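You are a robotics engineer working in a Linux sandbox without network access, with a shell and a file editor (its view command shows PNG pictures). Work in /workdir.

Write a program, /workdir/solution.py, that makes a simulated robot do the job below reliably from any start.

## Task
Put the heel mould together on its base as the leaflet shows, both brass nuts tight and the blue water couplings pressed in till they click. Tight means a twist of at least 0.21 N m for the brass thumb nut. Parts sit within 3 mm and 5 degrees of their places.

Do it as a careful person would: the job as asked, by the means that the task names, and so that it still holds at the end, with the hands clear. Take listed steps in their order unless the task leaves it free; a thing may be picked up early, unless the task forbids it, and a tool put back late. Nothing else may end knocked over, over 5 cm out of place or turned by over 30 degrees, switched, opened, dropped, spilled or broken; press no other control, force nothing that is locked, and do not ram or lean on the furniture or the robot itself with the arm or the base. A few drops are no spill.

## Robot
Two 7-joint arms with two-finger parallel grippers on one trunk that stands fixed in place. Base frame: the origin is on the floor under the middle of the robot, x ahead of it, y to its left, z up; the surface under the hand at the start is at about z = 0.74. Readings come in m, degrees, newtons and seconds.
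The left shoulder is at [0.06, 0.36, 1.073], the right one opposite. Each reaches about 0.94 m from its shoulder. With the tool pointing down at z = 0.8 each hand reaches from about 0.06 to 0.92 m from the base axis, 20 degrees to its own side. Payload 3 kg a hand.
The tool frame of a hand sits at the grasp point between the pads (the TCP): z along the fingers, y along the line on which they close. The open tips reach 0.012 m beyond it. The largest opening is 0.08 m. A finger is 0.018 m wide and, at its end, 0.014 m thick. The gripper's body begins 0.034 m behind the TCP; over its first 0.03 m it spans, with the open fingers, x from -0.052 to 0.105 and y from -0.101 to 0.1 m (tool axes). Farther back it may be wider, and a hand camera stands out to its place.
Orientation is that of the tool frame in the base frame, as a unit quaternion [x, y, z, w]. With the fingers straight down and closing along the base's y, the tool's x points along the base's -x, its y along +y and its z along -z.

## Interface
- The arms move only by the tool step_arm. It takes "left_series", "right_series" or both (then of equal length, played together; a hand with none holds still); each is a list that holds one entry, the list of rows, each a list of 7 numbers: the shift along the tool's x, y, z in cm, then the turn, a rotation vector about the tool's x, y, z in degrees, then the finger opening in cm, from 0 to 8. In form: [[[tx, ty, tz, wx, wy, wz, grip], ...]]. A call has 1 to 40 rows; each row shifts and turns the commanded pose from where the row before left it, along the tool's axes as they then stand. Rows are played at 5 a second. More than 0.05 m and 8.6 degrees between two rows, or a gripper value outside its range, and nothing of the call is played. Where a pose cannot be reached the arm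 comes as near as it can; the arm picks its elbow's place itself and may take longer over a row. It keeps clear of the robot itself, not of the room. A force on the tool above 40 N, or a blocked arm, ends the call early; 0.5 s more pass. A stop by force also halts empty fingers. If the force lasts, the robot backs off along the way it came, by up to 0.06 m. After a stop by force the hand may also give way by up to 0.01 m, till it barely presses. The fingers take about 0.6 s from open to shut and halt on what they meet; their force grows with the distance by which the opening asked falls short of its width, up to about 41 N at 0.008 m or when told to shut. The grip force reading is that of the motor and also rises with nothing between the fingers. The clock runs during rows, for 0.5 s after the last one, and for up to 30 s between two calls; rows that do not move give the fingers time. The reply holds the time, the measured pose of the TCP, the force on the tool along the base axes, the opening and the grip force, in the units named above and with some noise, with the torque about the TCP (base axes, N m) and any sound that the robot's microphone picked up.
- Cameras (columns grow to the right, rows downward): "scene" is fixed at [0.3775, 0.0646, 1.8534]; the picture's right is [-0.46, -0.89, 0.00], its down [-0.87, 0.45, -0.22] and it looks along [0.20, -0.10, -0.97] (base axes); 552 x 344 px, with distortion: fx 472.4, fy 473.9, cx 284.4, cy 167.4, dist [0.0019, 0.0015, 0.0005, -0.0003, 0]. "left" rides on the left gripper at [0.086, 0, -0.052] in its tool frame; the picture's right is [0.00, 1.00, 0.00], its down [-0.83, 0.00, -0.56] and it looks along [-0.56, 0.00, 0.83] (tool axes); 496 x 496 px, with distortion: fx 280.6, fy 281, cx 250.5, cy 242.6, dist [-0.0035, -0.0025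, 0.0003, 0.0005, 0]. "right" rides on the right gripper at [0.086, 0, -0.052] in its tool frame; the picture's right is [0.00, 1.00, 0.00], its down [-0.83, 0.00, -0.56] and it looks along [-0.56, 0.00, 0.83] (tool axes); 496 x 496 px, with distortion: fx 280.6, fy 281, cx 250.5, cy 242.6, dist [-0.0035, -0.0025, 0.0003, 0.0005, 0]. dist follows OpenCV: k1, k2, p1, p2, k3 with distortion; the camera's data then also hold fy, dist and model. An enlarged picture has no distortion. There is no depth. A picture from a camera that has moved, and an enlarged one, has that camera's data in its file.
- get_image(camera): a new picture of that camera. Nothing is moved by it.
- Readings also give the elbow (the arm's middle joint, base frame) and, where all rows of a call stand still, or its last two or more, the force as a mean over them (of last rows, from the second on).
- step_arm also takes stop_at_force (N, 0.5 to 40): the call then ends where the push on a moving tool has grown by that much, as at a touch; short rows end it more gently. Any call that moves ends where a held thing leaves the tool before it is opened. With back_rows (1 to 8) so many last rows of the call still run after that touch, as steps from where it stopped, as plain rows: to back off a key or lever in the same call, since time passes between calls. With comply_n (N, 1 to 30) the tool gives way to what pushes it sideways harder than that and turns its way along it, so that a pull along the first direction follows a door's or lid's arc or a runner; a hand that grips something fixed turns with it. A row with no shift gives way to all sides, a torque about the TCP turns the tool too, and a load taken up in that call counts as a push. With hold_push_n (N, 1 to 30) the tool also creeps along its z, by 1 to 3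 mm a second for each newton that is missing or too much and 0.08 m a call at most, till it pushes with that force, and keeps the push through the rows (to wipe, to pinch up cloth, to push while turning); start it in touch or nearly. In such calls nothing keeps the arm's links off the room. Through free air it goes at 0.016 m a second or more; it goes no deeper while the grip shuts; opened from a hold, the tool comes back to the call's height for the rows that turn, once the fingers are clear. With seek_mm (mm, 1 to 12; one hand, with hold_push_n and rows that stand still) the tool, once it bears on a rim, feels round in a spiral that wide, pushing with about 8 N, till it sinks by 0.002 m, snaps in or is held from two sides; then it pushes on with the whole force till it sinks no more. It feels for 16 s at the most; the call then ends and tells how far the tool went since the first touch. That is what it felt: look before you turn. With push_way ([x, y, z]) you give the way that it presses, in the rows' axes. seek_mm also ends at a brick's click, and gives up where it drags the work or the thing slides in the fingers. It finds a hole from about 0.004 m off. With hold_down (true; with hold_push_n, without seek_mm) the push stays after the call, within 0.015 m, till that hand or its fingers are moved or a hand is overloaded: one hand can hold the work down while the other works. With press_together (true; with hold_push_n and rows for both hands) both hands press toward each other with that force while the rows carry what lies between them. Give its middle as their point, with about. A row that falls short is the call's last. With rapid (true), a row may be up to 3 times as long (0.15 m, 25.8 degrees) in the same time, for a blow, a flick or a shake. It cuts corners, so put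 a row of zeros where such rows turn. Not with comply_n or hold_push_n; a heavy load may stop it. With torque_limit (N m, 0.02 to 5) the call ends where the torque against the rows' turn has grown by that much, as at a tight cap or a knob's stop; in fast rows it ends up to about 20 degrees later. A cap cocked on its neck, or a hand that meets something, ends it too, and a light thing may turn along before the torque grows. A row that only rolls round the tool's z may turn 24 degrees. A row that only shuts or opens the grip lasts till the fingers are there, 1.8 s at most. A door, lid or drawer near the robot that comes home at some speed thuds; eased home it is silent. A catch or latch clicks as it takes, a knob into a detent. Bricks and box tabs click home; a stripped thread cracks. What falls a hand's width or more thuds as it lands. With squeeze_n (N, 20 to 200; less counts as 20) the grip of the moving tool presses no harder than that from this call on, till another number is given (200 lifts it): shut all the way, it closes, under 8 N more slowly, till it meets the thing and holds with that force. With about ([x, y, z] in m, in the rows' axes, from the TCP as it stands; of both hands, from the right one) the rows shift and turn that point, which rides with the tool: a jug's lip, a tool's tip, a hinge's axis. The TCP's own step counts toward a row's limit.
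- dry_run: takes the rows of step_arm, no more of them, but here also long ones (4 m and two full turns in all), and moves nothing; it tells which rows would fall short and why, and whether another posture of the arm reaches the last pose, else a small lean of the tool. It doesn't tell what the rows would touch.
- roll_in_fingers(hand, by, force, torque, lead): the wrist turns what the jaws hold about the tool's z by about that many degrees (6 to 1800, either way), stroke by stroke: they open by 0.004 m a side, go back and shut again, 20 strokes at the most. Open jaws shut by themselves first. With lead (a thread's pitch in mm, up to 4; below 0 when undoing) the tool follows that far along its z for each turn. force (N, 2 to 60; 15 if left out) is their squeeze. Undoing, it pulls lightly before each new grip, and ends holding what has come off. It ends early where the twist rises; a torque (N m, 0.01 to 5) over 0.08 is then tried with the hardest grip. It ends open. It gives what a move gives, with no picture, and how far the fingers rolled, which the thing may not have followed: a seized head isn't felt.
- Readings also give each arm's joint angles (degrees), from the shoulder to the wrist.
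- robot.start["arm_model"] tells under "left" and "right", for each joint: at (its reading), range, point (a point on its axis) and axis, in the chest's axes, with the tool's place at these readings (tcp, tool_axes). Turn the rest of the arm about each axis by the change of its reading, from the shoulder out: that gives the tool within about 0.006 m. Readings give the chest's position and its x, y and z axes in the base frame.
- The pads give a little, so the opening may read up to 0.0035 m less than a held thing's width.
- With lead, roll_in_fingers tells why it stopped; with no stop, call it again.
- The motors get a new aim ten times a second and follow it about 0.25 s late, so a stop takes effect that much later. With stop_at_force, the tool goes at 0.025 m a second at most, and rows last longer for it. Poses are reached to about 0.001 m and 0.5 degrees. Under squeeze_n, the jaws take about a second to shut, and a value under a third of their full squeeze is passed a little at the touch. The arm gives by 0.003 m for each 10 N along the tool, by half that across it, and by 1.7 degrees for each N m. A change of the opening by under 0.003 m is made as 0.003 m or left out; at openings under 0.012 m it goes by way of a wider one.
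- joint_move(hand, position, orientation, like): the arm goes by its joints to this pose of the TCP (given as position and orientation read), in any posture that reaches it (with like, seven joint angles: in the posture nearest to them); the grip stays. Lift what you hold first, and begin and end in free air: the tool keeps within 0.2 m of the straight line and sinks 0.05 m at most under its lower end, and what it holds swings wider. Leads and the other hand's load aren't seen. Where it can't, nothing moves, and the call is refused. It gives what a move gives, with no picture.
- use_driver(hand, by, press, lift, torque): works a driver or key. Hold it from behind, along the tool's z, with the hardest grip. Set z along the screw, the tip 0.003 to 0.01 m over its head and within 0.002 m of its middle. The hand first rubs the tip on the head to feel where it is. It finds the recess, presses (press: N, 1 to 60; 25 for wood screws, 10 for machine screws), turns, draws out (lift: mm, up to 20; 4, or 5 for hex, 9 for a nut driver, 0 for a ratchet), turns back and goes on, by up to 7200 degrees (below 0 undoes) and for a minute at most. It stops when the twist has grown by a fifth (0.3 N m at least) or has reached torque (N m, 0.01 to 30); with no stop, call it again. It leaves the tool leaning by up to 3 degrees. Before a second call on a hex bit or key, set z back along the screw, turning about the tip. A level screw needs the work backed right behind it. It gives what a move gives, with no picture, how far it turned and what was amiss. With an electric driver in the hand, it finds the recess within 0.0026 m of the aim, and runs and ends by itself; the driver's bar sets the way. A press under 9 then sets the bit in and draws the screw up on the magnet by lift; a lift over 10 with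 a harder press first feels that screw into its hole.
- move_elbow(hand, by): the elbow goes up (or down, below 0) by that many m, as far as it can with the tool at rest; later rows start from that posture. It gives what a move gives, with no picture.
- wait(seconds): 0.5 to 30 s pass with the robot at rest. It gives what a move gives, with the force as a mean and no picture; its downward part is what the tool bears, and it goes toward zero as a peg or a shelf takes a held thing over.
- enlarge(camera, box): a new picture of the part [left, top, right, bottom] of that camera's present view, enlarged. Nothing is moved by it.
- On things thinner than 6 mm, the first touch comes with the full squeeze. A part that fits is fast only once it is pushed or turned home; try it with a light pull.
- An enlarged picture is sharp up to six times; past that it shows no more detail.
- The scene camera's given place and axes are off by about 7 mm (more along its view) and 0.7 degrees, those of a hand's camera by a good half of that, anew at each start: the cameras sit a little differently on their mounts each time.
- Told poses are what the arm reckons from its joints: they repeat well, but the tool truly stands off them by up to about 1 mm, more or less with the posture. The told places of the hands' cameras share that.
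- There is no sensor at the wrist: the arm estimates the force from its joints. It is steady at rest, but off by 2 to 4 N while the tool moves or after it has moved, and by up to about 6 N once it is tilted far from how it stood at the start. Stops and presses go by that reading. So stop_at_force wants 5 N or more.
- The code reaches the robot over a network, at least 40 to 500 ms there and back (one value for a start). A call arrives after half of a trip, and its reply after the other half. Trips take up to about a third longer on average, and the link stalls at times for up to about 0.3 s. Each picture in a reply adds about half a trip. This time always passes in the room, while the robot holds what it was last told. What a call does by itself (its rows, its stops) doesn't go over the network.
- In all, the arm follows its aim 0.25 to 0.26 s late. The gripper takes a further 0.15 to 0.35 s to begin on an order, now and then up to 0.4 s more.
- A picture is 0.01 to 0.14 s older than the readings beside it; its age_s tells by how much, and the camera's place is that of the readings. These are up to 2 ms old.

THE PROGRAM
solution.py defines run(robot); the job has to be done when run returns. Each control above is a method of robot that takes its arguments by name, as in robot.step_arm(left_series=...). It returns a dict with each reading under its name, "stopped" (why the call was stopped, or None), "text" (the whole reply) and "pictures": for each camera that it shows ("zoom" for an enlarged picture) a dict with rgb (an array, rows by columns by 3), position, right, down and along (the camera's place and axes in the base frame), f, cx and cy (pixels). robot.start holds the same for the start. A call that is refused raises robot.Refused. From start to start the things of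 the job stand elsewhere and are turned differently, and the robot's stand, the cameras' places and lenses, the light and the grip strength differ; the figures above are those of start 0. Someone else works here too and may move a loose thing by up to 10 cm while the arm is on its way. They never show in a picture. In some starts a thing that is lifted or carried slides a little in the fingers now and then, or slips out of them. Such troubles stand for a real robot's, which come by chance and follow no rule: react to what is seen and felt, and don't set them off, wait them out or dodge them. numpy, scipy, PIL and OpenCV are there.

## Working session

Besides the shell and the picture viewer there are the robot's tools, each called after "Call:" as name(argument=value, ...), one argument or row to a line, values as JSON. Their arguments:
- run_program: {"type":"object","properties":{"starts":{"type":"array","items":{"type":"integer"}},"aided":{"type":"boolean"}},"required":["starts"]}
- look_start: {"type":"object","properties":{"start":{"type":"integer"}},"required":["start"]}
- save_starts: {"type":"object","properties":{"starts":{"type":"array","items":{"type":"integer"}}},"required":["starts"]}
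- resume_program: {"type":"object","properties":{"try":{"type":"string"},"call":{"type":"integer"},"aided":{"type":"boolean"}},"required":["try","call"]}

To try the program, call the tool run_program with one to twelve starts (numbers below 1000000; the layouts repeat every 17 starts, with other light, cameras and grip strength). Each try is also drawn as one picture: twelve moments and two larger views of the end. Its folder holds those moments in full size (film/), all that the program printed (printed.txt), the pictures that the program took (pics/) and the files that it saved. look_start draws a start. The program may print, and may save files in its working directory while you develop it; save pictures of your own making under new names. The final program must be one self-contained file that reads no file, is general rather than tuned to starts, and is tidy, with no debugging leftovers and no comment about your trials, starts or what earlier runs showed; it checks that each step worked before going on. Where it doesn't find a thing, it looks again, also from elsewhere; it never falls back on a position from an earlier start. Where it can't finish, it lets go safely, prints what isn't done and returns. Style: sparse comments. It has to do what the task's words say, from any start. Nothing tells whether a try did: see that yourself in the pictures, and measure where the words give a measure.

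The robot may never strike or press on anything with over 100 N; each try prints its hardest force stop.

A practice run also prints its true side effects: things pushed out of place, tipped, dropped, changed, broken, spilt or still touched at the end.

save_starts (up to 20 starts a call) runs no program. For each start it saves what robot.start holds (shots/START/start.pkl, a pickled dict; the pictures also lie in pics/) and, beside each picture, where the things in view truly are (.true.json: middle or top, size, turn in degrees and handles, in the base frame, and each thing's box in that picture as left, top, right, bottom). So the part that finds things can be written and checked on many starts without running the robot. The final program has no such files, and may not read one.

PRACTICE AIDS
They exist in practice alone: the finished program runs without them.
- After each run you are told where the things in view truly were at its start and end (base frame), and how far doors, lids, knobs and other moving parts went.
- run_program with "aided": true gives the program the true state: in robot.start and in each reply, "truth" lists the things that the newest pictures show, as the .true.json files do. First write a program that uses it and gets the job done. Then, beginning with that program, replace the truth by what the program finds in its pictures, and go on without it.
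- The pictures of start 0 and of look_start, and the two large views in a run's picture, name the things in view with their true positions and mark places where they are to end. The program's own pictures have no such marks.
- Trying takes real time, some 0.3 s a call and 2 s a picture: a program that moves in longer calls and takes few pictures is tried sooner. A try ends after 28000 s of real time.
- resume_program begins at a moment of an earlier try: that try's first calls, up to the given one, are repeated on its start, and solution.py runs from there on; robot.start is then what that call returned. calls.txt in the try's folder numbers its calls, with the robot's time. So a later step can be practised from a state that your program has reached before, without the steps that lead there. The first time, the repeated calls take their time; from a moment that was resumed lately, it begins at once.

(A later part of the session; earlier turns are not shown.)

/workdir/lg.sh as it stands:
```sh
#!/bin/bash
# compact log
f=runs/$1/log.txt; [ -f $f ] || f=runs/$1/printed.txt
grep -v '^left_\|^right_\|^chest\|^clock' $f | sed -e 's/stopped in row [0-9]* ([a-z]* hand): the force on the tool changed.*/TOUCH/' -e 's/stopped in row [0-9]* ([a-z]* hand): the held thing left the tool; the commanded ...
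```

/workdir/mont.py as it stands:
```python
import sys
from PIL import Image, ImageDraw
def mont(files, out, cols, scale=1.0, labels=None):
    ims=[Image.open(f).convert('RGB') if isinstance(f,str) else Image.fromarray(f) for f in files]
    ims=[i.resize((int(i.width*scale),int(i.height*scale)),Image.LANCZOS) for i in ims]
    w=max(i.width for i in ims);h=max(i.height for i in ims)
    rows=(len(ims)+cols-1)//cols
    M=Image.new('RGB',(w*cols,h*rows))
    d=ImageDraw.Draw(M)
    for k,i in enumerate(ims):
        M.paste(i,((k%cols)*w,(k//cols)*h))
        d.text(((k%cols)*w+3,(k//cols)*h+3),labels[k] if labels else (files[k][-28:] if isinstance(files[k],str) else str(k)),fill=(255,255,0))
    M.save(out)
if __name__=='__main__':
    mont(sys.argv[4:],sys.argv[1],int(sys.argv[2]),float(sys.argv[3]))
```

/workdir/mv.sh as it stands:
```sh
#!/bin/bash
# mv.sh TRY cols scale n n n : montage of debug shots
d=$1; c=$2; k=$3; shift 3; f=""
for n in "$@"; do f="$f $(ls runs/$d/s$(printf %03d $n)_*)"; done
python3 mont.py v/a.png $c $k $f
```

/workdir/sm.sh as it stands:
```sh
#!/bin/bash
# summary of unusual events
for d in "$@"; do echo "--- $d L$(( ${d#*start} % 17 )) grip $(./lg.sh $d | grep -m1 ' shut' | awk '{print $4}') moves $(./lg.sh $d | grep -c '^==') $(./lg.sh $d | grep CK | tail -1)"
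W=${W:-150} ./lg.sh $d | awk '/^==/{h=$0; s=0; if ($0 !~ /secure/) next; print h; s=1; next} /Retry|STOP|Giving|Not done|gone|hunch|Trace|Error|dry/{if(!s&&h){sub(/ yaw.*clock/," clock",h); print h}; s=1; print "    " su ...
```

Call:
run_program(
  starts=[79,80,81,82,83,84,85,92],
)

```text
start 79: the program ran to its end; ended at 1920 s after 753 calls; force stops 0; side effects: none; picture: runs/028_start79/film.png
truly, at the start (base frame, m): mould cover plate middle [0.769, -0.049, 0.748], turned -87.0 degrees; core pin middle [0.703, -0.078, 0.758], turned 112.0 degrees; cavity block middle [0.741, 0.165, 0.766], turned 141.0 degrees; cavity block middle [0.553, 0.2, 0.766], turned -90.0 degrees; brass locking block middle [0.518, 0.102, 0.761], turned 80.0 degrees; seat core middle [0.832, 0.251, 0.748], turned 94.0 degrees; guide pillar middle [0.698, 0.274, 0.792], turned -82.0 degrees; copper sprue bush middle [0.495, 0.012, 0.756], turned -158.0 degrees; core pin middle [0.516, -0.374, 0.758], turned -63.0 degrees; cavity block middle [0.386, -0.144, 0.766], turned 2.0 degrees; cavity block middle [0.715, -0.244, 0.766], turned -9.0 degrees; brass locking block middle [0.52, -0.058, 0.761], turned -11.0 degrees; seat core middle [0.602, -0.249, 0.748], turned -160.0 degrees; guide pillar middle [0.724, -0.322, 0.792], turned -86.0 degrees; copper sprue bush middle [0.522, -0.274, 0.756], turned 65.0 degrees; brass thumb nut middle [0.411, 0.138, 0.749], turned 79.0 degrees
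truly, at the end (base frame, m): mould cover plate middle [0.636, -0.046, 0.831], turned -90.0 degrees; core pin middle [0.635, -0.077, 0.764], turned -132.0 degrees; cavity block middle [0.635, -0.062, 0.786], turned 90.0 degrees; cavity block middle [0.635, -0.027, 0.786], turned -90.0 degrees; brass locking block middle [0.635, 0.023, 0.781], turned 90.0 degrees; seat core middle [0.635, -0.077, 0.815], turned 138.0 degrees; guide pillar middle [0.635, 0.051, 0.794], turned -23.0 degrees; copper sprue bush middle [0.636, -0.013, 0.832], turned 113.0 degrees; cavity block middle [0.635, 0.002, 0.786], turned 90.0 degrees; cavity block middle [0.635, -0.091, 0.786], turned -90.0 degrees; brass locking block middle [0.635, -0.113, 0.781], turned -90.0 degrees; seat core middle [0.635, -0.013, 0.815], turned -101.0 degrees; guide pillar middle [0.635, -0.141, 0.794], turned 122.0 degrees; copper sprue bush middle [0.636, -0.078, 0.832], turned 92.0 degrees; brass thumb nut middle [0.635, -0.173, 0.845], turned 164.0 degrees; water coupling middle [0.636, -0.109, 0.847], turned 139.0 degrees
The mould is assembled.

start 80: the program ran to its end; ended at 1772 s after 747 calls; force stops 1, the hardest at 40 N; side effects: none; picture: runs/028_start80/film.png
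truly, at the start (base frame, m): mould cover plate middle [0.76, -0.045, 0.748], turned -90.0 degrees; core pin middle [0.766, 0.145, 0.758], turned -90.0 degrees; cavity block middle [0.541, 0.143, 0.766], turned 99.0 degrees; cavity block middle [0.658, 0.148, 0.766], turned -110.0 degrees; brass locking block middle [0.596, 0.214, 0.761], turned -179.0 degrees; seat core middle [0.411, -0.081, 0.748], turned 58.0 degrees; guide pillar middle [0.843, 0.237, 0.792], turned -81.0 degrees; copper sprue bush middle [0.583, 0.032, 0.756], turned 123.0 degrees; core pin middle [0.442, 0.084, 0.758], turned 16.0 degrees; cavity block middle [0.452, -0.336, 0.766], turned 136.0 degrees; cavity block middle [0.555, -0.244, 0.766], turned 85.0 degrees; brass locking block middle [0.884, -0.341, 0.761], turned -108.0 degrees; seat core middle [0.422, -0.226, 0.748], turned -24.0 degrees; guide pillar middle [0.716, -0.317, 0.792], turned -61.0 degrees; copper sprue bush middle [0.813, -0.435, 0.756], turned 163.0 degrees; brass thumb nut middle [0.698, -0.133, 0.749], turned 100.0 degrees
truly, at the end (base frame, m): mould cover plate middle [0.635, -0.044, 0.831], turned -90.0 degrees; core pin middle [0.635, -0.013, 0.764], turned -58.0 degrees; cavity block middle [0.635, 0.002, 0.786], turned 90.0 degrees; cavity block middle [0.635, -0.027, 0.786], turned -90.0 degrees; brass locking block middle [0.635, 0.023, 0.781], turned -90.0 degrees; guide pillar middle [0.635, 0.051, 0.794], turned 135.0 degrees; copper sprue bush middle [0.636, -0.076, 0.833], turned -12.0 degrees; cavity block middle [0.635, -0.092, 0.786], turned -90.0 degrees; cavity block middle [0.635, -0.063, 0.786], turned 90.0 degrees; brass locking block middle [0.635, -0.113, 0.781], turned 90.0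 degrees; seat core middle [0.634, -0.077, 0.815], turned -84.0 degrees; guide pillar middle [0.635, -0.141, 0.794], turned -44.0 degrees; copper sprue bush middle [0.636, -0.011, 0.832], turned 178.0 degrees; brass thumb nut middle [0.635, -0.173, 0.845], turned 97.0 degrees; water coupling middle [0.635, 0.02, 0.846], turned 53.0 degrees; brass thumb nut middle [0.635, 0.083, 0.845], turned -114.0 degrees
The mould is assembled.

start 81: the program ran to its end; ended at 1757 s after 705 calls; force stops 1, the hardest at 45 N; side effects: none; picture: runs/028_start81/film.png
truly, at the start (base frame, m): mould cover plate middle [0.739, 0.106, 0.748], turned -84.0 degrees; core pin middle [0.623, 0.38, 0.758], turned 86.0 degrees; cavity block middle [0.655, 0.246, 0.766], turned -92.0 degrees; cavity block middle [0.354, 0.262, 0.766], turned 74.0 degrees; brass locking block middle [0.752, 0.286, 0.761], turned -102.0 degrees; seat core middle [0.513, 0.228, 0.748], turned 28.0 degrees; guide pillar middle [0.675, 0.306, 0.792], turned -87.0 degrees; copper sprue bush middle [0.458, 0.331, 0.756], turned 45.0 degrees; core pin middle [0.424, 0.001, 0.758], turned 162.0 degrees; cavity block middle [0.481, -0.13, 0.766], turned -124.0 degrees; cavity block middle [0.742, -0.159, 0.766], turned -162.0 degrees; brass locking block middle [0.44, -0.196, 0.761], turned 72.0 degrees; seat core middle [0.427, -0.28, 0.748], turned -73.0 degrees; guide pillar middle [0.668, -0.228, 0.792], turned -64.0 degrees; copper sprue bush middle [0.522, -0.065, 0.756], turned 122.0 degrees; brass thumb nut middle [0.542, 0.027, 0.749], turned -116.0 degrees
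truly, at the end (base frame, m): mould cover plate middle [0.636, 0.055, 0.831], turned 90.0 degrees; core pin middle [0.635, 0.087, 0.764], turned 116.0 degrees; cavity block middle [0.635, 0.073, 0.786], turned -90.0 degrees; cavity block middle [0.635, 0.102, 0.786], turned 90.0 degrees; brass locking block middle [0.635, -0.013, 0.781], turned -90.0 degrees; seat core middle [0.635, 0.088, 0.815], turned 28.0 degrees; guide pillar middle [0.635, 0.151, 0.794], turned 106.0 degrees; copper sprue bush middle [0.636, 0.087, 0.832], turned 0.0 degrees; core pin middle [0.635, 0.023, 0.764], turned 163.0 degrees; cavity block middle [0.635, 0.008, 0.786], turned -90.0 degrees; cavity block middle [0.635, 0.037, 0.786], turned 90.0 degrees; brass locking block middle [0.635, 0.123, 0.781], turned 90.0 degrees; guide pillar middle [0.635, -0.041, 0.794], turned -165.0 degrees; copper sprue bush middle [0.636, 0.023, 0.832], turned -85.0 degrees; brass thumb nut middle [0.635, -0.073, 0.845], turned -179.0 degrees; water coupling middle [0.636, 0.119, 0.847], turned 119.0 degrees
The mould is assembled.

start 82: the program ran to its end; ended at 1560 s after 674 calls; force stops 0; side effects: none; picture: runs/028_start82/film.png
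truly, at the start (base frame, m): mould cover plate middle [0.768, 0.107, 0.748], turned -92.0 degrees; core pin middle [0.55, 0.186, 0.758], turned 61.0 degrees; cavity block middle [0.338, 0.277, 0.766], turned -14.0 degrees; cavity block middle [0.676, 0.238, 0.766], turned 92.0 degrees; brass locking block middle [0.837, 0.359, 0.761], turned -12.0 degrees; seat core middle [0.591, 0.282, 0.748], turned -110.0 degrees; guide pillar middle [0.768, 0.367, 0.792], turned -90.0 degrees; copper sprue bush middle [0.539, 0.144, 0.756], turned -86.0 degrees; core pin middle [0.478, 0.001, 0.758], turned -161.0 degrees; cavity block middle [0.523, -0.103, 0.766], turned 83.0 degrees; cavity block middle [0.829, -0.28, 0.766], turned 119.0 degrees; brass locking block middle [0.554, 0.002, 0.761], turned -40.0 degrees; seat core middle [0.608, -0.153, 0.748], turned 81.0 degrees; guide pillar middle [0.732, -0.255, 0.792], turned -99.0 degrees; copper sprue bush middle [0.797, -0.148, 0.756], turned -163.0 degrees; brass thumb nut middle [0.527, 0.264, 0.749], turned -15.0 degrees
truly, at the end (base frame, m): mould cover plate middle [0.634, 0.054, 0.831], turned -90.0 degrees; core pin middle [0.635, 0.023, 0.764], turned 91.0 degrees; cavity block middle [0.635, 0.009, 0.786], turned -90.0 degrees; cavity block middle [0.635, 0.038, 0.786], turned 90.0 degrees; brass locking block middle [0.635, -0.013, 0.781], turned 90.0 degrees; seat core middle [0.635, 0.087, 0.815], turned 55.0 degrees; guide pillar middle [0.635, 0.151, 0.794], turned -131.0 degrees; copper sprue bush middle [0.635, 0.087, 0.832], turned -147.0 degrees; cavity block middle [0.635, 0.073, 0.786], turned -90.0 degrees; brass locking block middle [0.635, 0.123, 0.781], turned -90.0 degrees; guide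 pillar middle [0.635, -0.041, 0.794], turned -75.0 degrees; copper sprue bush middle [0.635, 0.022, 0.832], turned -164.0 degrees; brass thumb nut middle [0.635, 0.183, 0.845], turned -33.0 degrees; water coupling middle [0.634, -0.009, 0.846], turned 120.0 degrees; brass thumb nut middle [0.635, -0.073, 0.845], turned -20.0 degrees; water coupling middle [0.634, 0.119, 0.846], turned -13.0 degrees
The mould is assembled.

start 83: the program ran to its end; ended at 1482 s after 683 calls; force stops 0; side effects: none; picture: runs/028_start83/film.png
truly, at the start (base frame, m): mould cover plate middle [0.773, -0.045, 0.748], turned -93.0 degrees; core pin middle [0.709, -0.065, 0.758], turned 108.0 degrees; cavity block middle [0.484, 0.018, 0.766], turned 24.0 degrees; cavity block middle [0.683, 0.152, 0.766], turned 137.0 degrees; brass locking block middle [0.836, 0.272, 0.761], turned -37.0 degrees; seat core middle [0.487, 0.139, 0.748], turned -76.0 degrees; guide pillar middle [0.743, 0.262, 0.792], turned -80.0 degrees; copper sprue bush middle [0.576, 0.035, 0.756], turned -70.0 degrees; core pin middle [0.531, -0.22, 0.758], turned -43.0 degrees; cavity block middle [0.44, -0.348, 0.766], turned 141.0 degrees; cavity block middle [0.8, -0.375, 0.766], turned -133.0 degrees; brass locking block middle [0.896, -0.328, 0.761], turned 55.0 degrees; seat core middle [0.417, -0.218, 0.748], turned 140.0 degrees; guide pillar middle [0.687, -0.331, 0.792], turned -85.0 degrees; copper sprue bush middle [0.509, -0.292, 0.756], turned 105.0 degrees; brass thumb nut middle [0.697, 0.077, 0.749], turned 90.0 degrees
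truly, at the end (base frame, m): mould cover plate middle [0.635, -0.045, 0.831], turned -90.0 degrees; core pin middle [0.635, -0.077, 0.764], turned 108.0 degrees; cavity block middle [0.635, -0.063, 0.786], turned 90.0 degrees; cavity block middle [0.635, 0.002, 0.786], turned 90.0 degrees; brass locking block middle [0.635, 0.023, 0.781], turned -90.0 degrees; seat core middle [0.634, -0.013, 0.815], turned 135.0 degrees; guide pillar middle [0.635, 0.051, 0.794], turned 93.0 degrees; copper sprue bush middle [0.636, -0.077, 0.832], turned 80.0 degrees; cavity block middle [0.635, -0.092, 0.786], turned -90.0 degrees; cavity block middle [0.635, -0.027, 0.786], turned -90.0 degrees; brass locking block middle [0.635, -0.113, 0.781], turned 90.0 degrees; guide pillar middle [0.635, -0.141, 0.794], turned 60.0 degrees; copper sprue bush middle [0.635, -0.013, 0.832], turned 104.0 degrees; brass thumb nut middle [0.635, 0.083, 0.845], turned 12.0 degrees; water coupling middle [0.635, -0.109, 0.846], turned 60.0 degrees; brass thumb nut middle [0.635, -0.173, 0.845], turned -161.0 degrees
The mould is assembled.

start 84: the program ran to its end; ended at 1766 s after 870 calls; force stops 3, the hardest at 44 N; side effects: none; picture: runs/028_start84/film.png
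truly, at the start (base frame, m): mould cover plate middle [0.819, 0.064, 0.748], turned -89.0 degrees; core pin middle [0.578, -0.009, 0.758], turned -102.0 degrees; cavity block middle [0.464, 0.355, 0.766], turned -110.0 degrees; cavity block middle [0.498, 0.197, 0.766], turned 75.0 degrees; brass locking block middle [0.525, 0.274, 0.761], turned 72.0 degrees; seat core middle [0.478, 0.033, 0.748], turned -170.0 degrees; guide pillar middle [0.863, 0.346, 0.792], turned -82.0 degrees; copper sprue bush middle [0.603, 0.326, 0.756], turned 154.0 degrees; core pin middle [0.536, -0.089, 0.758], turned 119.0 degrees; cavity block middle [0.559, -0.148, 0.766], turned 88.0 degrees; cavity block middle [0.843, -0.306, 0.766], turned -102.0 degrees; brass locking block middle [0.651, -0.289, 0.761], turned -118.0 degrees; seat core middle [0.431, -0.054, 0.748], turned -2.0 degrees; guide pillar middle [0.841, -0.215, 0.792], turned -85.0 degrees; copper sprue bush middle [0.505, -0.236, 0.756], turned 38.0 degrees; brass thumb nut middle [0.581, 0.158, 0.749], turned -114.0 degrees
truly, at the end (base frame, m): mould cover plate middle [0.684, 0.055, 0.831], turned 90.0 degrees; core pin middle [0.685, 0.087, 0.764], turned 101.0 degrees; cavity block middle [0.685, 0.008, 0.786], turned -90.0 degrees; cavity block middle [0.685, 0.102, 0.786], turned 90.0 degrees; brass locking block middle [0.685, 0.123, 0.781], turned 90.0 degrees; seat core middle [0.685, 0.087, 0.815], turned -138.0 degrees; guide pillar middle [0.685, 0.151, 0.794], turned 14.0 degrees; copper sprue bush middle [0.685, 0.022, 0.832], turned 20.0 degrees; cavity block middle [0.685, 0.037, 0.786], turned 90.0 degrees; cavity block middle [0.685, 0.072, 0.786], turned -90.0 degrees; copper sprue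 bush middle [0.685, 0.088, 0.832], turned -82.0 degrees; brass thumb nut middle [0.685, 0.183, 0.845], turned -171.0 degrees; water coupling middle [0.684, -0.009, 0.846], turned -70.0 degrees; water coupling middle [0.684, 0.119, 0.846], turned 131.0 degrees; left grey sandal sole middle [0.668, -0.487, 0.763], turned -178.0 degrees
The mould is assembled.

start 85: the program crashed; ended at 3775 s after 1566 calls; force stops 0; side effects: none; picture: runs/028_start85/film.png
truly, at the start (base frame, m): mould cover plate middle [0.778, 0.012, 0.748], turned -87.0 degrees; core pin middle [0.53, 0.297, 0.758], turned -72.0 degrees; cavity block middle [0.441, 0.255, 0.766], turned -45.0 degrees; cavity block middle [0.607, 0.206, 0.766], turned 114.0 degrees; brass locking block middle [0.701, 0.085, 0.761], turned 149.0 degrees; seat core middle [0.526, -0.12, 0.748], turned -84.0 degrees; guide pillar middle [0.762, 0.305, 0.792], turned -80.0 degrees; copper sprue bush middle [0.545, 0.106, 0.756], turned 67.0 degrees; core pin middle [0.717, -0.061, 0.758], turned -55.0 degrees; cavity block middle [0.55, -0.224, 0.766], turned -36.0 degrees; cavity block middle [0.499, -0.319, 0.766], turned -139.0 degrees; brass locking block middle [0.701, -0.193, 0.761], turned 58.0 degrees; seat core middle [0.465, -0.203, 0.748], turned 34.0 degrees; guide pillar middle [0.765, -0.275, 0.792], turned -90.0 degrees; copper sprue bush middle [0.803, -0.337, 0.756], turned 126.0 degrees; brass thumb nut middle [0.418, 0.126, 0.749], turned -39.0 degrees
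truly, at the end (base frame, m): mould cover plate middle [0.635, 0.006, 0.831], turned -90.0 degrees; core pin middle [0.635, 0.038, 0.764], turned 46.0 degrees; cavity block middle [0.635, -0.041, 0.786], turned -90.0 degrees; cavity block middle [0.635, -0.012, 0.786], turned 90.0 degrees; brass locking block middle [0.635, -0.063, 0.781], turned 90.0 degrees; seat core middle [0.635, -0.027, 0.815], turned -85.0 degrees; guide pillar middle [0.635, 0.101, 0.794], turned 135.0 degrees; copper sprue bush middle [0.545, 0.106, 0.756], turned 67.0 degrees; core pin middle [0.635, -0.027, 0.764], turned -56.0 degrees; cavity block middle [0.635, 0.023, 0.786], turned -90.0 degrees; cavity block middle [0.635, 0.052, 0.786], turned 90.0 degrees; brass locking block middle [0.635, 0.073, 0.781], turned -90.0 degrees; guide pillar middle [0.635, -0.091, 0.794], turned -62.0 degrees; copper sprue bush middle [0.803, -0.337, 0.756], turned 126.0 degrees; brass thumb nut middle [0.635, -0.123, 0.845], turned 45.0 degrees; water coupling middle [0.508, 0.162, 0.748], turned 54.0 degrees
dev time cap

start 92: the program ran to its end; ended at 1659 s after 732 calls; force stops 0; side effects: none; picture: runs/028_start92/film.png
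truly, at the start (base frame, m): mould cover plate middle [0.773, -0.176, 0.748], turned -89.0 degrees; core pin middle [0.523, 0.012, 0.758], turned -83.0 degrees; cavity block middle [0.449, -0.073, 0.766], turned 99.0 degrees; cavity block middle [0.368, -0.008, 0.766], turned -8.0 degrees; brass locking block middle [0.891, 0.145, 0.761], turned 94.0 degrees; seat core middle [0.522, 0.124, 0.748], turned -99.0 degrees; guide pillar middle [0.753, 0.182, 0.792], turned -90.0 degrees; copper sprue bush middle [0.694, -0.098, 0.756], turned 60.0 degrees; core pin middle [0.371, -0.208, 0.758], turned -80.0 degrees; cavity block middle [0.536, -0.303, 0.766], turned 145.0 degrees; cavity block middle [0.907, -0.435, 0.766], turned 73.0 degrees; brass locking block middle [0.475, -0.375, 0.761], turned 27.0 degrees; seat core middle [0.504, -0.161, 0.748], turned 16.0 degrees; guide pillar middle [0.81, -0.443, 0.792], turned -91.0 degrees; copper sprue bush middle [0.712, -0.281, 0.756], turned -78.0 degrees; brass thumb nut middle [0.646, 0.057, 0.749], turned -128.0 degrees
truly, at the end (base frame, m): mould cover plate middle [0.635, -0.145, 0.831], turned -90.0 degrees; cavity block middle [0.635, -0.162, 0.786], turned 90.0 degrees; cavity block middle [0.635, -0.191, 0.786], turned -90.0 degrees; brass locking block middle [0.635, -0.077, 0.781], turned 90.0 degrees; seat core middle [0.635, -0.177, 0.815], turned -99.0 degrees; guide pillar middle [0.635, -0.049, 0.794], turned 165.0 degrees; copper sprue bush middle [0.636, -0.177, 0.832], turned -1.0 degrees; cavity block middle [0.635, -0.127, 0.786], turned -90.0 degrees; cavity block middle [0.635, -0.098, 0.786], turned 90.0 degrees; brass locking block middle [0.635, -0.213, 0.781], turned 91.0 degrees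; guide pillar middle [0.635, -0.241, 0.794], turned -136.0 degrees; copper sprue bush middle [0.635, -0.112, 0.833], turned -77.0 degrees; brass thumb nut middle [0.635, -0.017, 0.845], turned -145.0 degrees; water coupling middle [0.635, -0.081, 0.847], turned 93.0 degrees; brass thumb nut middle [0.635, -0.273, 0.845], turned -89.0 degrees; water coupling middle [0.636, -0.209, 0.847], turned -123.0 degrees
The mould is assembled.
```

```bash
cd /workdir; N=22 W=140 ./sm.sh 028_start{79,80,81,84,85}; grep -c unwind runs/028*/log.txt | cut -d/ -f2,3 | xargs; grep -h 'elbow' runs/028*/log.txt | head
```

```text
--- 028_start79 L11 grip 35.0 moves 35 CK ck_1911.1.pkl real 1816
== core pin [0.702 -0.079 0.758] to [0.426 0.054 0.74 ] right 3.37 clock 211.2
     STOP SLIP 0.0 [0.665 -0.062 0.832] 
    Retrying: the core pin slipped out
== core pin [0.694 0.021 0.748] to [0.376 -0.318 0.748] left 14.21 clock 359.3
    Retrying: the core pin lies otherwise than thought
== core pin [0.7 0.021 0.746] to [0.383 -0.284 0.748] left 13.44 clock 377.1
    Retrying: the core pin lies otherwise than thought
== core pin [0.703 0.022 0.746] to [0.375 -0.318 0.748] left 13.71 clock 388.3
    Retrying: the core pin lies otherwise than thought
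== core pin [0.699 0.021 0.746] to [0.383 -0.284 0.748] left 13.94 clock 397.9
    Retrying: the core pin lies otherwise than thought
== core pin [0.703 0.022 0.746] to [0.376 -0.318 0.748] left 14.21 clock 408.9
    Retrying: the core pin lies otherwise than thought
== core pin [0.699 0.021 0.746] to [0.383 -0.284 0.748] left 14.44 clock 419.1
    Retrying: the core pin lies otherwise than thought
== core pin [0.703 0.022 0.746] to [0.376 -0.318 0.748] left 14.71 clock 430.5
    Retrying: the core pin lies otherwise than thought
== water coupling [0.45 0.002 0.749] to water coupling at +64 mm left 3.92 clock 1817.8
    Retrying: the water coupling does not sit right
== water coupling [0.635 0.024 0.847] to water coupling at +64 mm left 0.34 clock 1876.2
    Retrying: the water coupling lies otherwise than thought
== secure water coupling at +64 mm 0.86 0
--- 028_start80 L12 grip 29.0 moves 29 CK ck_1765.8.pkl real 1659
== cavity block [0.658 0.148 0.767] to cavity block at +18 mm left 0.39 clock 344.4
    Retrying: the cavity block is not where it was
== secure sprue bush at +32 mm 7.34 0
     STOP stopped in row 2 (right hand): the force on the tool passed its limit at 40 N (the readings are from after the stop); the co
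    Retrying: the right hand was stopped in row 2 (right hand): the force on the tool passed its limit at 40 N (the readings are from 
== secure sprue bush at +32 mm 7.34 1
== water coupling [0.8 -0.042 0.752] to [0.457 0.016 0.749] right 5.46 clock 1658.6
    Retrying: the water coupling lies otherwise than thought
--- 028_start81 L13 grip 33.1 moves 27 CK ck_1751.1.pkl real 1637
== cavity block [0.656 0.246 0.766] to cavity block at +18 mm left 0.5 clock 286.2
    Retrying: the cavity block is not where it was
== secure sprue bush at -32 mm 7.87 0
     STOP stopped in row 8 (left hand): the force on the tool passed its limit at 45 N (the readings are from after the stop); the com
== secure sprue bush at +32 mm 2.98 0
== secure water coupling at +64 mm 1.01 0
--- 028_start84 L16 grip 37.8 moves 35 CK ck_1760.8.pkl real 1710
== core pin [0.578 -0.009 0.758] to core pin at +32 mm left 1.61 clock 231.9
     STOP SLIP 0.0 [0.613 0.023 0.832] 
    Retrying: the core pin slipped out
== core pin [0.554 -0.048 0.748] to core pin at +32 mm left 8.1 clock 357.6
     STOP stopped in row 5 (left hand): the arm was blocked (forearm on something outside); the commanded pose is now the measured one
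    Retrying: the core pin at +32 mm does not go in
== core pin [0.568 0.011 0.748] to core pin at +32 mm left 10.34 clock 436.8
     STOP stopped in row 3 (left hand): the arm was blocked; the commanded pose is now the measured one 0.01 [0.675 0.087 0.794] the l
     STOP stopped in row 5 (left hand): the arm was blocked (forearm on something outside); the commanded pose is now the measured one
    Retrying: the core pin at +32 mm does not go in
== cavity block [0.498 0.197 0.766] to cavity block at +47 mm left 0.93 clock 653.1
     STOP stopped in row 4 (left hand): the force on the tool passed its limit at 40 N (the readings are from after the stop); the com
== seat core [0.478 0.032 0.748] to seat core at +32 mm left 0.8 clock 834.0
    Retrying: the seat core lies otherwise than thought
== guide pillar [0.84 -0.217 0.793] to guide pillar at -96 mm right 0.89 clock 909.2
     STOP SLIP 0.0 [0.84 -0.217 0.858] hardest press of base, trunk or arm so far: 45 N | stops so far: 7, the hardest at 40 N
    Retrying: the guide pillar slipped out
== secure sprue bush at +32 mm 9.06 0
     STOP stopped in row 10 (left hand): the force on the tool passed its limit at 44 N (the readings are from after the stop); the co
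== secure water coupling at +64 mm 1.14 0
== secure water coupling at -64 mm 2.16 0
--- 028_start85 L0 grip 35.9 moves 72 CK ck_3774.4.pkl real 3267
== locking block [0.514 0.003 0.761] to locking block at +69 mm left 1.81 clock 794.7
     STOP SLIP 0.0 [0.581 0.045 0.88 ] heard: thud
    Retrying: the locking block slipped out
== locking block [0.566 0. 0.765] to [0.493 0.004 0.747] right 53.19 clock 912.0
    Retrying: the locking block lies otherwise than thought
== locking block [0.514 0.004 0.761] to locking block at +69 mm left 1.88 clock 1029.9
     STOP SLIP 0.0 [0.508 0.005 0.861] 
    Retrying: the locking block slipped out
== locking block [0.529 -0.044 0.747] to [0.493 0.004 0.747] left 53.51 clock 1067.0
     STOP SLIP 0.03 [0.53 -0.043 0.784] 
    Retrying: the locking block slipped out
== locking block [0.534 -0.042 0.747] to [0.493 0.003 0.747] left 53.99 clock 1113.8
     STOP SLIP 0.04 [0.516 0.004 0.828] 
    Retrying: the locking block slipped out
== locking block [0.514 0.004 0.747] to [0.493 0.004 0.747] right 53.49 clock 1421.8
     STOP SLIP 0.04 [0.514 0.004 0.828] 
    Retrying: the locking block slipped out
== locking block [0.514 0.005 0.747] to [0.496 0.015 0.747] right 53.52 clock 1864.3
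     STOP SLIP 0.03 [0.514 0.004 0.828] 
    Retrying: the locking block slipped out
== locking block [0.514 0.004 0.747] to [0.496 0.015 0.747] right 53.51 clock 2662.0
     STOP SLIP 0.02 [0.515 0.004 0.794] 
028_start79/log.txt:2 028_start80/log.txt:0 028_start81/log.txt:2 028_start82/log.txt:0 028_start83/log.txt:0 028_start84/log.txt:1 028_start85/log.txt:2 028_start92/log.txt:0
  elbow left 23.92
  elbow now 1.21 [-0.  -0.3  0.2]
  elbow right 23.08
  elbow now 19.27 [-0.5 -0.6  0.5]
  elbow right 33.7
  elbow now 10.56 [ 0.3  0.3 -0.1]
  elbow left 21.65
  elbow now 13.46 [ 1.1 -0.   0.2]
  elbow right 24.39
  elbow now 8.5 [ 0.6 -0.6 -1.3]
```

```bash
cd /workdir && W=150 ./lg.sh 028_start85 | awk '/clock 794.7/{p=1} p' | grep -v '^CK\| no \|review' | head -120 | cut -c1-150
```

```text
== locking block [0.514 0.003 0.761] to locking block at +69 mm left 1.81 yaw 162 lean 0 z 38.2 > yaw -90 lean -0 z 58.2 clock 794.7
 s045 confirm 0.96 0.97 16.8 0.33 0.02
 lower [-0.4 0.5 -0.9] [-3.9 -0.4 3.9] None 
 shut 53.8 54.0 35.8
 HEARD heard: thud 826.5
 STOP SLIP 0.0 [0.581 0.045 0.88 ] heard: thud
Retrying: the locking block slipped out
 socket locking block [0.635 0.073 0.76 ] None None 0 0 -9
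found locking block [5.655e-01 2.000e-04 7.653e-01] 85 0.51 0.85 3.83 0.18 1
== locking block [0.566 0. 0.765] to [0.493 0.004 0.747] right 53.19 yaw -0 lean 0 z 32.0 > yaw -0 lean 0 z 13.6 clock 912.0
 unwind left True 30.36 [34. -38. -45. 136. -27. 75. 24.]
 s046 confirm 0.69 0.97 9.26 7.15 7.41
 s047 confirm again 0.92 0.99 13.03 11.87 34.39
Retrying: the locking block lies otherwise than thought
== locking block [0.571 -0.005 0.756] to [0.514 0.004 0.74 ] left 3.88 yaw 180 lean 0 z 27.1 > yaw 165 lean 56 z 27.6 clock 966.7
 s048 confirm 0.82 0.92 7.19 0.44 0.21
 lower [0.3 0.7 -1.3] [-2.5 -0.3 1.1] None 
 shut 53.8 54.0 36.5
 s049 in hand 0.9 1 [-0. -0.2 -0. ] [-0.1 -0. 0. ]
 lower [0.8 -0.1 0.6] [-4.4 0.5 2.9] None 
 s050 confirm 0.9 0.99 12.67 0.5 0.27
== locking block [0.514 0.004 0.761] to locking block at +69 mm left 1.88 yaw -15 lean 0 z 38.2 > yaw -90 lean -0 z 58.2 clock 1029.9
 s051 confirm 0.92 0.99 16.29 0.95 0.13
 lower [0.1 -0.6 -0.9] [-2.1 0.6 0.8] None 
 shut 53.8 54.0 35.2
 STOP SLIP 0.0 [0.508 0.005 0.861] 
Retrying: the locking block slipped out
 elbow left 24.29
 elbow now 13.97 [-0.4 -0.3 0.1]
found locking block [0.5295 -0.0438 0.7472] 90 0.83 0.9 13.02 0.0 1
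== locking block [0.529 -0.044 0.747] to [0.493 0.004 0.747] left 53.51 yaw 15 lean 0 z 13.8 > yaw -0 lean -0 z 13.6 clock 1067.0
 s052 confirm 0.97 0.99 16.02 0.59 0.1
 lower [-0.1 0.3 -0.2] [-1.5 0.1 0.7] None 
 shut 53.8 54.0 35.7
 STOP SLIP 0.03 [0.53 -0.043 0.784] 
Retrying: the locking block slipped out
found locking block [0.5345 -0.0425 0.7469] 89 0.85 0.96 13.84 0.0 1
== locking block [0.534 -0.042 0.747] to [0.493 0.003 0.747] left 53.99 yaw 18 lean 0 z 13.6 > yaw 3 lean -0 z 13.6 clock 1113.8
 s053 confirm 0.97 0.99 15.97 0.85 0.05
 lower [0.5 -0.2 -0.1] [-2.8 0. 2.5] None 
 shut 53.8 54.0 35.9
 STOP SLIP 0.04 [0.516 0.004 0.828] 
Retrying: the locking block slipped out
 elbow left 20.8
 elbow now 6.96 [-0.3 -0.9 0.1]
found locking block [0.5252 0.0035 0.7474] 90 0.84 0.93 12.82 0.0 1
== locking block [0.525 0.003 0.747] to [0.493 0.004 0.747] right 53.43 yaw -14 lean 0 z 14.0 > yaw 1 lean -0 z 13.6 clock 1170.8
 elbow right 20.8
 elbow now 4.76 [-1.2 -0.5 -2. ]
 s054 confirm 0.96 0.97 15.67 0.74 0.11
 lower [0.8 0.2 -0.2] [2.2 -0.5 3.1] None 
 shut 53.8 54.0 35.7
 s055 in hand 0.96 1 [-0.1 -0.1 0. ] [-0.2 -0. 0.2]
 lower [0.5 0.1 0.2] [0.3 -1.9 6.8] None 
 s056 confirm 0.96 0.98 15.76 0.36 0.15
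== locking block [0.514 0.004 0.747] to [0.493 0.004 0.747] right 53.49 yaw 1 lean 0 z 13.8 > yaw 1 lean -0 z 13.6 clock 1230.1
 s057 confirm 0.96 0.96 15.54 0.03 0.05
 lower [0.1 0.5 -0.5] [1.7 -1.2 2.8] None 
 shut 53.8 54.0 35.6
 s058 in hand 0.96 1 [0.4 -0. 0.5] [0.2 -0.1 -0.1]
 lower [0.8 1.2 -0.1] [1.1 -1.2 4.2] None 
 s059 confirm 0.96 0.97 15.67 0.98 0.02
== locking block [0.515 0.005 0.747] to [0.493 0.004 0.747] right 53.49 yaw 1 lean 0 z 13.8 > yaw 1 lean -0 z 13.6 clock 1268.1
 s060 confirm 0.96 0.98 15.79 0.39 0.04
 lower [-0.3 0.2 -1. ] [1.8 -1.6 1.1] None 
 shut 53.8 54.0 35.8
 s061 in hand 0.95 1 [0.6 0.1 0.1] [0.1 -0.4 -0.1]
 lower [0.2 0.4 0.2] [0.3 -3.1 9.5] None 
 s062 confirm 0.96 0.98 15.84 0.21 0.16
== locking block [0.514 0.004 0.747] to [0.493 0.004 0.747] right 53.49 yaw 1 lean 0 z 13.8 > yaw 1 lean -0 z 13.6 clock 1306.9
 s063 confirm 0.96 0.97 15.71 0.18 0.03
 lower [-0.3 0.4 -1. ] [2.3 -0.4 1.2] None 
 shut 53.8 54.0 36.5
 s064 in hand 0.95 1 [0. -0.1 0.1] [0.1 -0.2 -0.1]
 lower [0. 0.7 -0. ] [1.2 -1.6 3.6] None 
 s065 confirm 0.96 0.99 15.86 0.36 0.02
== locking block [0.514 0.004 0.747] to [0.493 0.004 0.747] right 53.49 yaw 1 lean 0 z 13.8 > yaw 1 lean -0 z 13.6 clock 1345.6
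 s066 confirm 0.96 0.98 15.81 0.19 0.03
 lower [-0.3 0.2 -0.3] [1.6 -1.3 1.4] None 
 shut 53.8 54.0 36.2
 s067 in hand 0.96 1 [-0. -0.2 -0. ] [0.1 -0.3 -0.1]
 lower [-0.3 0.4 0.2] [2. -1. 4.1] None 
 s068 confirm 0.96 0.98 15.77 0.65 0.05
== locking block [0.514 0.005 0.747] to [0.493 0.004 0.747] right 53.49 yaw 1 lean 0 z 13.8 > yaw 1 lean -0 z 13.6 clock 1383.7
 s069 confirm 0.96 0.97 15.72 0.47 0.02
 lower [0.1 -0.3 -0.8] [2.7 0.1 1.4] None 
 shut 53.8 54.0 35.7
 s070 in hand 0.95 1 [-0.2 -0.3 0.1] [0.3 -0. -0.1]
 lower [0.8 -0.2 -0. ] [3. 0. 2.7] None 
 s071 confirm 0.96 0.99 15.89 0.47 0.33
== locking block [0.514 0.004 0.747] to [0.493 0.004 0.747] right 53.49 yaw 1 lean 0 z 13.9 > yaw 1 lean 0 z 13.6 clock 1421.8
 s072 confirm 0.96 0.98 15.78 0.28 0.05
 lower [0. 0.3 -0.7] [1.9 0.3 2. ] None 
 shut 53.8 54.0 36.1
 STOP SLIP 0.04 [0.514 0.004 0.828] 
Retrying: the locking block slipped out
found locking block [0.533 0.0044 0.7467] 90 0.83 0.97 13.09 0.0 1
found locking block [0.5302 0.0156 0.7468] 90 0.52 0.77 4.27 0.2 1
== locking block [0.533 0.004 0.747] to [0.496 0.015 0.747] right 53.68 yaw 14 lean 0 z 13.4 > yaw -31 lean -0 z 13.6 clock 1456.8
 s073 confirm 0.97 0.99 16.05 0.34 0.03
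 lower [-0.5 -0.2 0.1] [1.7 0.6 2.7] None 
 shut 53.8 54.0 36.1
 s074 in hand 0.92 1 [-0.3 -0.5 -0.1] [0. -0.2 0. ]
 lower [0.2 -0.1 0.1] [2.4 -2.7 5.5] None 
 s075 confirm 0.97 0.96 15.68 0.63 0.03
== locking block [0.515 0.004 0.747] to [0.496 -0.006 0.747] right 53.51 yaw -31 lean 0 z 13.5 > yaw 29 lean -0 z 13.6 clock 1510.5
 s076 confirm 0.97 0.98 15.86 0.26 0.06
 lower [0.1 0.5 0.6] [1.7 -0.6 0.4] None 
 shut 53.8 54.0 35.7
 s077 in hand 0.94 1 [0.4 0.1 -0.2] [-0.2 -0.3 0.1]
 lower [0.6 0.2 0.3] [0.5 -2.6 8.3] None 
 s078 confirm 0.96 0.98 15.77 0.43 0.15
== locking block [0.514 0.004 0.747] to [0.496 -0.006 0.747] right 53.52 yaw 29 lean 0 z 13.9 > yaw 29 lean -0 z 13.6 clock 1550.8
 s079 confirm 0.96 0.99 15.91 0.44 0.0
 lower [0.2 0.4 -0.3] [2.6 0.1 2.1] None 
 shut 53.8 54.0 35.5
 s080 in hand 0.94 1 [-0.3 0.1 0.3] [0. 0. -0.]
 lower [0.6 0.6 0.3] [0.8 -1.3 3.6] None 
 s081 confirm 0.96 0.97 15.64 0.62 0.01
== locking block [0.514 0.005 0.747] to [0.496 -0.006 0.747] right 53.52 yaw 29 lean 0 z 13.7 > yaw 29 lean 0 z 13.6 clock 1589.5
```

```bash
cd /workdir && W=210 ./lg.sh 028_start84 | awk '/clock 357.6/{p=1} /clock 5[6-9][0-9]/{p=0} p' | grep -v '^CK\| no \|review' | head -48; W=170 ./lg.sh 028_start84 | awk '/clock 653.1/{p=1;n=0} p&&n++<12'
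```

```text
== core pin [0.554 -0.048 0.748] to core pin at +32 mm left 8.1 yaw -109 lean -30 z 17.3 > yaw 180 lean 60 z 35.6 clock 357.6
 s016 confirm 0.94 0.96 10.14 0.45 0.01
 lower [0.6 0.3 0.1] [2. -2.7 1.3] None 
 shut 14.5 15.8 38.2
 elbow left 38.96
 elbow now 38.96 [0.3 -0.8 -0.3]
 s017 in hand 0.85 3 [-0.3 0.2 -0. ] [0. 0.3 0. ]
 s018 host 0.68 [0. 0.9 -0. ]
 STOP stopped in row 5 (left hand): the arm was blocked (forearm on something outside); the commanded pose is now the measured one 0.01 [0.676 0.086 0.792] the left forearm leant on something, up to 40 N | hard
 lower [0.6 -1.8 4.8] [-1.9 -0.5 -0.5] stopped in row 5 (left hand): the arm was blocked (forearm on something outside); the commanded pose is now the measured one the left forearm leant on something, up to 40 
 elbow left 43.49
 elbow now 40.44 [-0.8 0.6 -0.3]
 s019 in hand 0.85 1 [0. 0.2 0. ] [0. 0.1 0. ]
 s020 host 0.7 [0.1 1.1 -0.1]
 STOP stopped in row 5 (left hand): the arm was blocked (forearm on something outside); the commanded pose is now the measured one 0.01 [0.676 0.087 0.792] the left forearm leant on something, up to 52 N | hard
 lower [1.1 -0.6 4.9] [-4.1 1.8 0. ] stopped in row 5 (left hand): the arm was blocked (forearm on something outside); the commanded pose is now the measured one the left forearm leant on something, up to 52 N 
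 elbow left 41.7
 elbow now 38.98 [0.5 0.2 1.9]
 s021 in hand 0.83 1 [0.1 -0.1 0.1] [0. 0.1 0. ]
 s022 host 0.69 [0.2 1. 0. ]
 STOP stopped in row 5 (left hand): the arm was blocked (forearm on something outside); the commanded pose is now the measured one 0.01 [0.676 0.087 0.791] the left forearm leant on something, up to 45 N | hard
 lower [0.4 -0.9 4. ] [-3.7 0.6 -1.1] stopped in row 5 (left hand): the arm was blocked (forearm on something outside); the commanded pose is now the measured one the left forearm leant on something, up to 45 N
Retrying: the core pin at +32 mm does not go in
== core pin [0.555 -0.048 0.748] to [0.572 -0.006 0.748] left 2.07 yaw -109 lean -30 z 17.6 > yaw -79 lean -30 z 17.5 clock 417.1
 s023 in hand 0.9 1 [-0.4 -0.1 -0.2] [0. 0.1 0. ]
 lower [0.2 0.3 0.2] [-0.1 -0.3 4.1] None hardest press of base, trunk or arm so far: 45 N | stops so far: 3
 s024 confirm 0.93 0.96 9.97 1.32 0.07
== core pin [0.568 0.011 0.748] to core pin at +32 mm left 10.34 yaw -79 lean -30 z 17.4 > yaw -180 lean 60 z 35.6 clock 436.8
 s025 confirm 0.93 0.93 9.85 0.16 0.04
 lower [-0. 0. 0.2] [-0.1 -2.3 0.5] None hardest press of base, trunk or arm so far: 45 N | stops so far: 3
 shut 14.5 15.8 38.1
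 elbow left 45.59
 elbow now 42.15 [0.5 -0.4 -0.1]
 s026 in hand 0.82 1 [0.4 -0. -0.2] [0. -0.1 0. ]
 s027 host 0.61 [0.2 0.8 -0.1]
 STOP stopped in row 3 (left hand): the arm was blocked; the commanded pose is now the measured one 0.01 [0.675 0.087 0.794] the left forearm leant on something, up to 18 N | hardest press of base, trunk or arm
 lower [-0.6 -0.2 7.7] [-1. 1.2 0. ] stopped in row 3 (left hand): the arm was blocked; the commanded pose is now the measured one the left forearm leant on something, up to 18 N | hardest press of base, trunk 
 elbow left 44.92
 elbow now 41.66 [-0.2 -0.1 -0.3]
 s028 in hand 0.84 2 [0.2 0.1 -0.4] [-0. 0.2 -0. ]
 s029 host 0.65 [0.2 0.7 -0.1]
 STOP stopped in row 5 (left hand): the arm was blocked (forearm on something outside); the commanded pose is now the measured one 0.01 [0.676 0.086 0.793] the left forearm leant on something, up to 47 N | hard
 lower [0.6 -0.8 7.1] [-0.8 0.7 -2. ] stopped in row 5 (left hand): the arm was blocked (forearm on something outside); the commanded pose is now the measured one the left forearm leant on something, up to 47 N
 elbow left 43.97
 elbow now 40.03 [0.4 0.4 -0.2]
 s030 in hand 0.82 2 [0.1 -0. -0.1] [0. 0.3 0. ]
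 s031 host 0.69 [0.2 0.8 0.1]
 STOP stopped in row 5 (left hand): the arm was blocked (forearm on something outside); the commanded pose is now the measured one 0.01 [0.675 0.087 0.791] the left forearm leant on something, up to 45 N | hard
== cavity block [0.498 0.197 0.766] to cavity block at +47 mm left 0.93 yaw -105 lean 0 z 48.9 > yaw -90 lean 0 z 68.6 clock 653.1
 s049 confirm 0.92 0.99 14.6 0.28 0.07
 lower [0.4 0.5 -0.1] [0.6 -0.3 0.7] None hardest press of base, trunk or arm so far: 45 N | stops so far: 6
 shut 53.8 54.0 38.3
 s050 in hand 0.92 1 [0.4 0.1 -0.9] [-0. -0.1 -0. ]
 s051 host 0.7 [0.3 0.6 0. ]
 lower [0.2 -0.3 -1.5] [0.9 0.4 0.3] None hardest press of base, trunk or arm so far: 45 N | stops so far: 6
 lower [0.4 -0.4 4.8] [3.5 1.4 -0.3] TOUCH
 lower [0.2 -0.4 4.7] [1. -1.2 1.9] TOUCH
 lower [-0.9 0.7 4.9] [-1.3 1.1 1.5] TOUCH
 STOP stopped in row 4 (left hand): the force on the tool passed its limit at 40 N (the readings are from after the stop); the commanded pose is now the measured one 0.05
 lower [1.3 0.1 4.9] [1.6 1.3 -0.2] stopped in row 4 (left hand): the force on the tool passed its limit at 40 N (the readings are from after the stop); the commanded pos
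```

```bash
cd /workdir && W=170 ./lg.sh 028_start84 | awk '/clock 653.1/{p=1;n=0} p&&n++<24&&n>12'; grep -n '^left' runs/028_start84/arm.txt | awk '$2>0.66 && $2<0.69 && $3>0.07 && $3<0.1' | head -8 | cut -c1-220; ./mv.sh 028_start84 3 0.5 18 51 52
```

```text
 lower [-0.4 -0.2 4.7] [0.8 -0.9 -1.4] TOUCH
 lower [1.2 0.8 4.8] [1.4 1.7 8.5] None hardest press of base, trunk or arm so far: 45 N | stops so far: 7, the hardest at 40 N
 lower [0.3 -1.5 4.7] [3.7 -0.3 -0.7] TOUCH
 lower [-0.4 0.7 4.9] [2.5 1.6 9.2] None hardest press of base, trunk or arm so far: 45 N | stops so far: 7, the hardest at 40 N
 s052 seated [0.81 0.77 0.73] [0.7 0.5 0.6] 0.05 True
CK ck_717.1.pkl real 755
== cavity block [0.464 0.354 0.766] to cavity block at -47 mm left 1.98 yaw -110 lean -20 z 45.8 > yaw -90 lean -20 z 65.4 clock 717.1
 s053 confirm 0.94 0.99 15.54 0.34 0.45
 lower [0.7 -0.1 -0.6] [0.4 -0.7 0.9] None hardest press of base, trunk or arm so far: 45 N | stops so far: 7, the hardest at 40 N
 shut 54.0 54.0 38.2
 s054 in hand 0.93 1 [-0.1 0.1 0. ] [0.2 0.1 -0.1]
 s055 host 0.49 [0.2 0.3 0. ]
45:left 0.675 0.086 0.837 -2.721 0.003 -1.566 0.534 32.151 -146.477 69.1 58.7 -38.8 118.7 29.3 -32.3 -152.6 0.2172 0.0951 1.182
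46:left 0.674 0.087 0.837 2.719 0.003 1.566 0.533 32.179 -145.524 72.8 61.1 -44.2 120.2 22.5 -31.3 -142.3 0.2049 0.0849 1.1739
47:left 0.676 0.088 0.839 2.717 0.006 1.565 0.533 31.914 -145.588 71.3 60.0 -42.4 119.9 24.3 -31.7 -145.4 0.2101 0.09 1.178
50:left 0.676 0.086 0.836 -2.722 -0.0 -1.564 0.534 32.071 -146.48 74.4 62.5 -46.4 120.3 20.2 -30.2 -138.7 0.2002 0.081 1.1679
51:left 0.675 0.086 0.836 -2.719 0.003 -1.57 0.533 32.447 -146.088 73.9 62.3 -45.7 120.2 21.3 -30.7 -140.1 0.2018 0.0818 1.1691
52:left 0.676 0.087 0.836 -2.719 0.003 -1.57 0.534 32.381 -146.088 72.9 61.7 -44.3 119.9 22.9 -31.1 -142.6 0.2051 0.084 1.1709
76:left 0.685 0.087 0.877 0.0 3.142 0.006 0.595 48.318 -95.195 11.3 37.2 14.4 95.4 -11.8 48.9 30.6 0.306 0.2899 1.276
```

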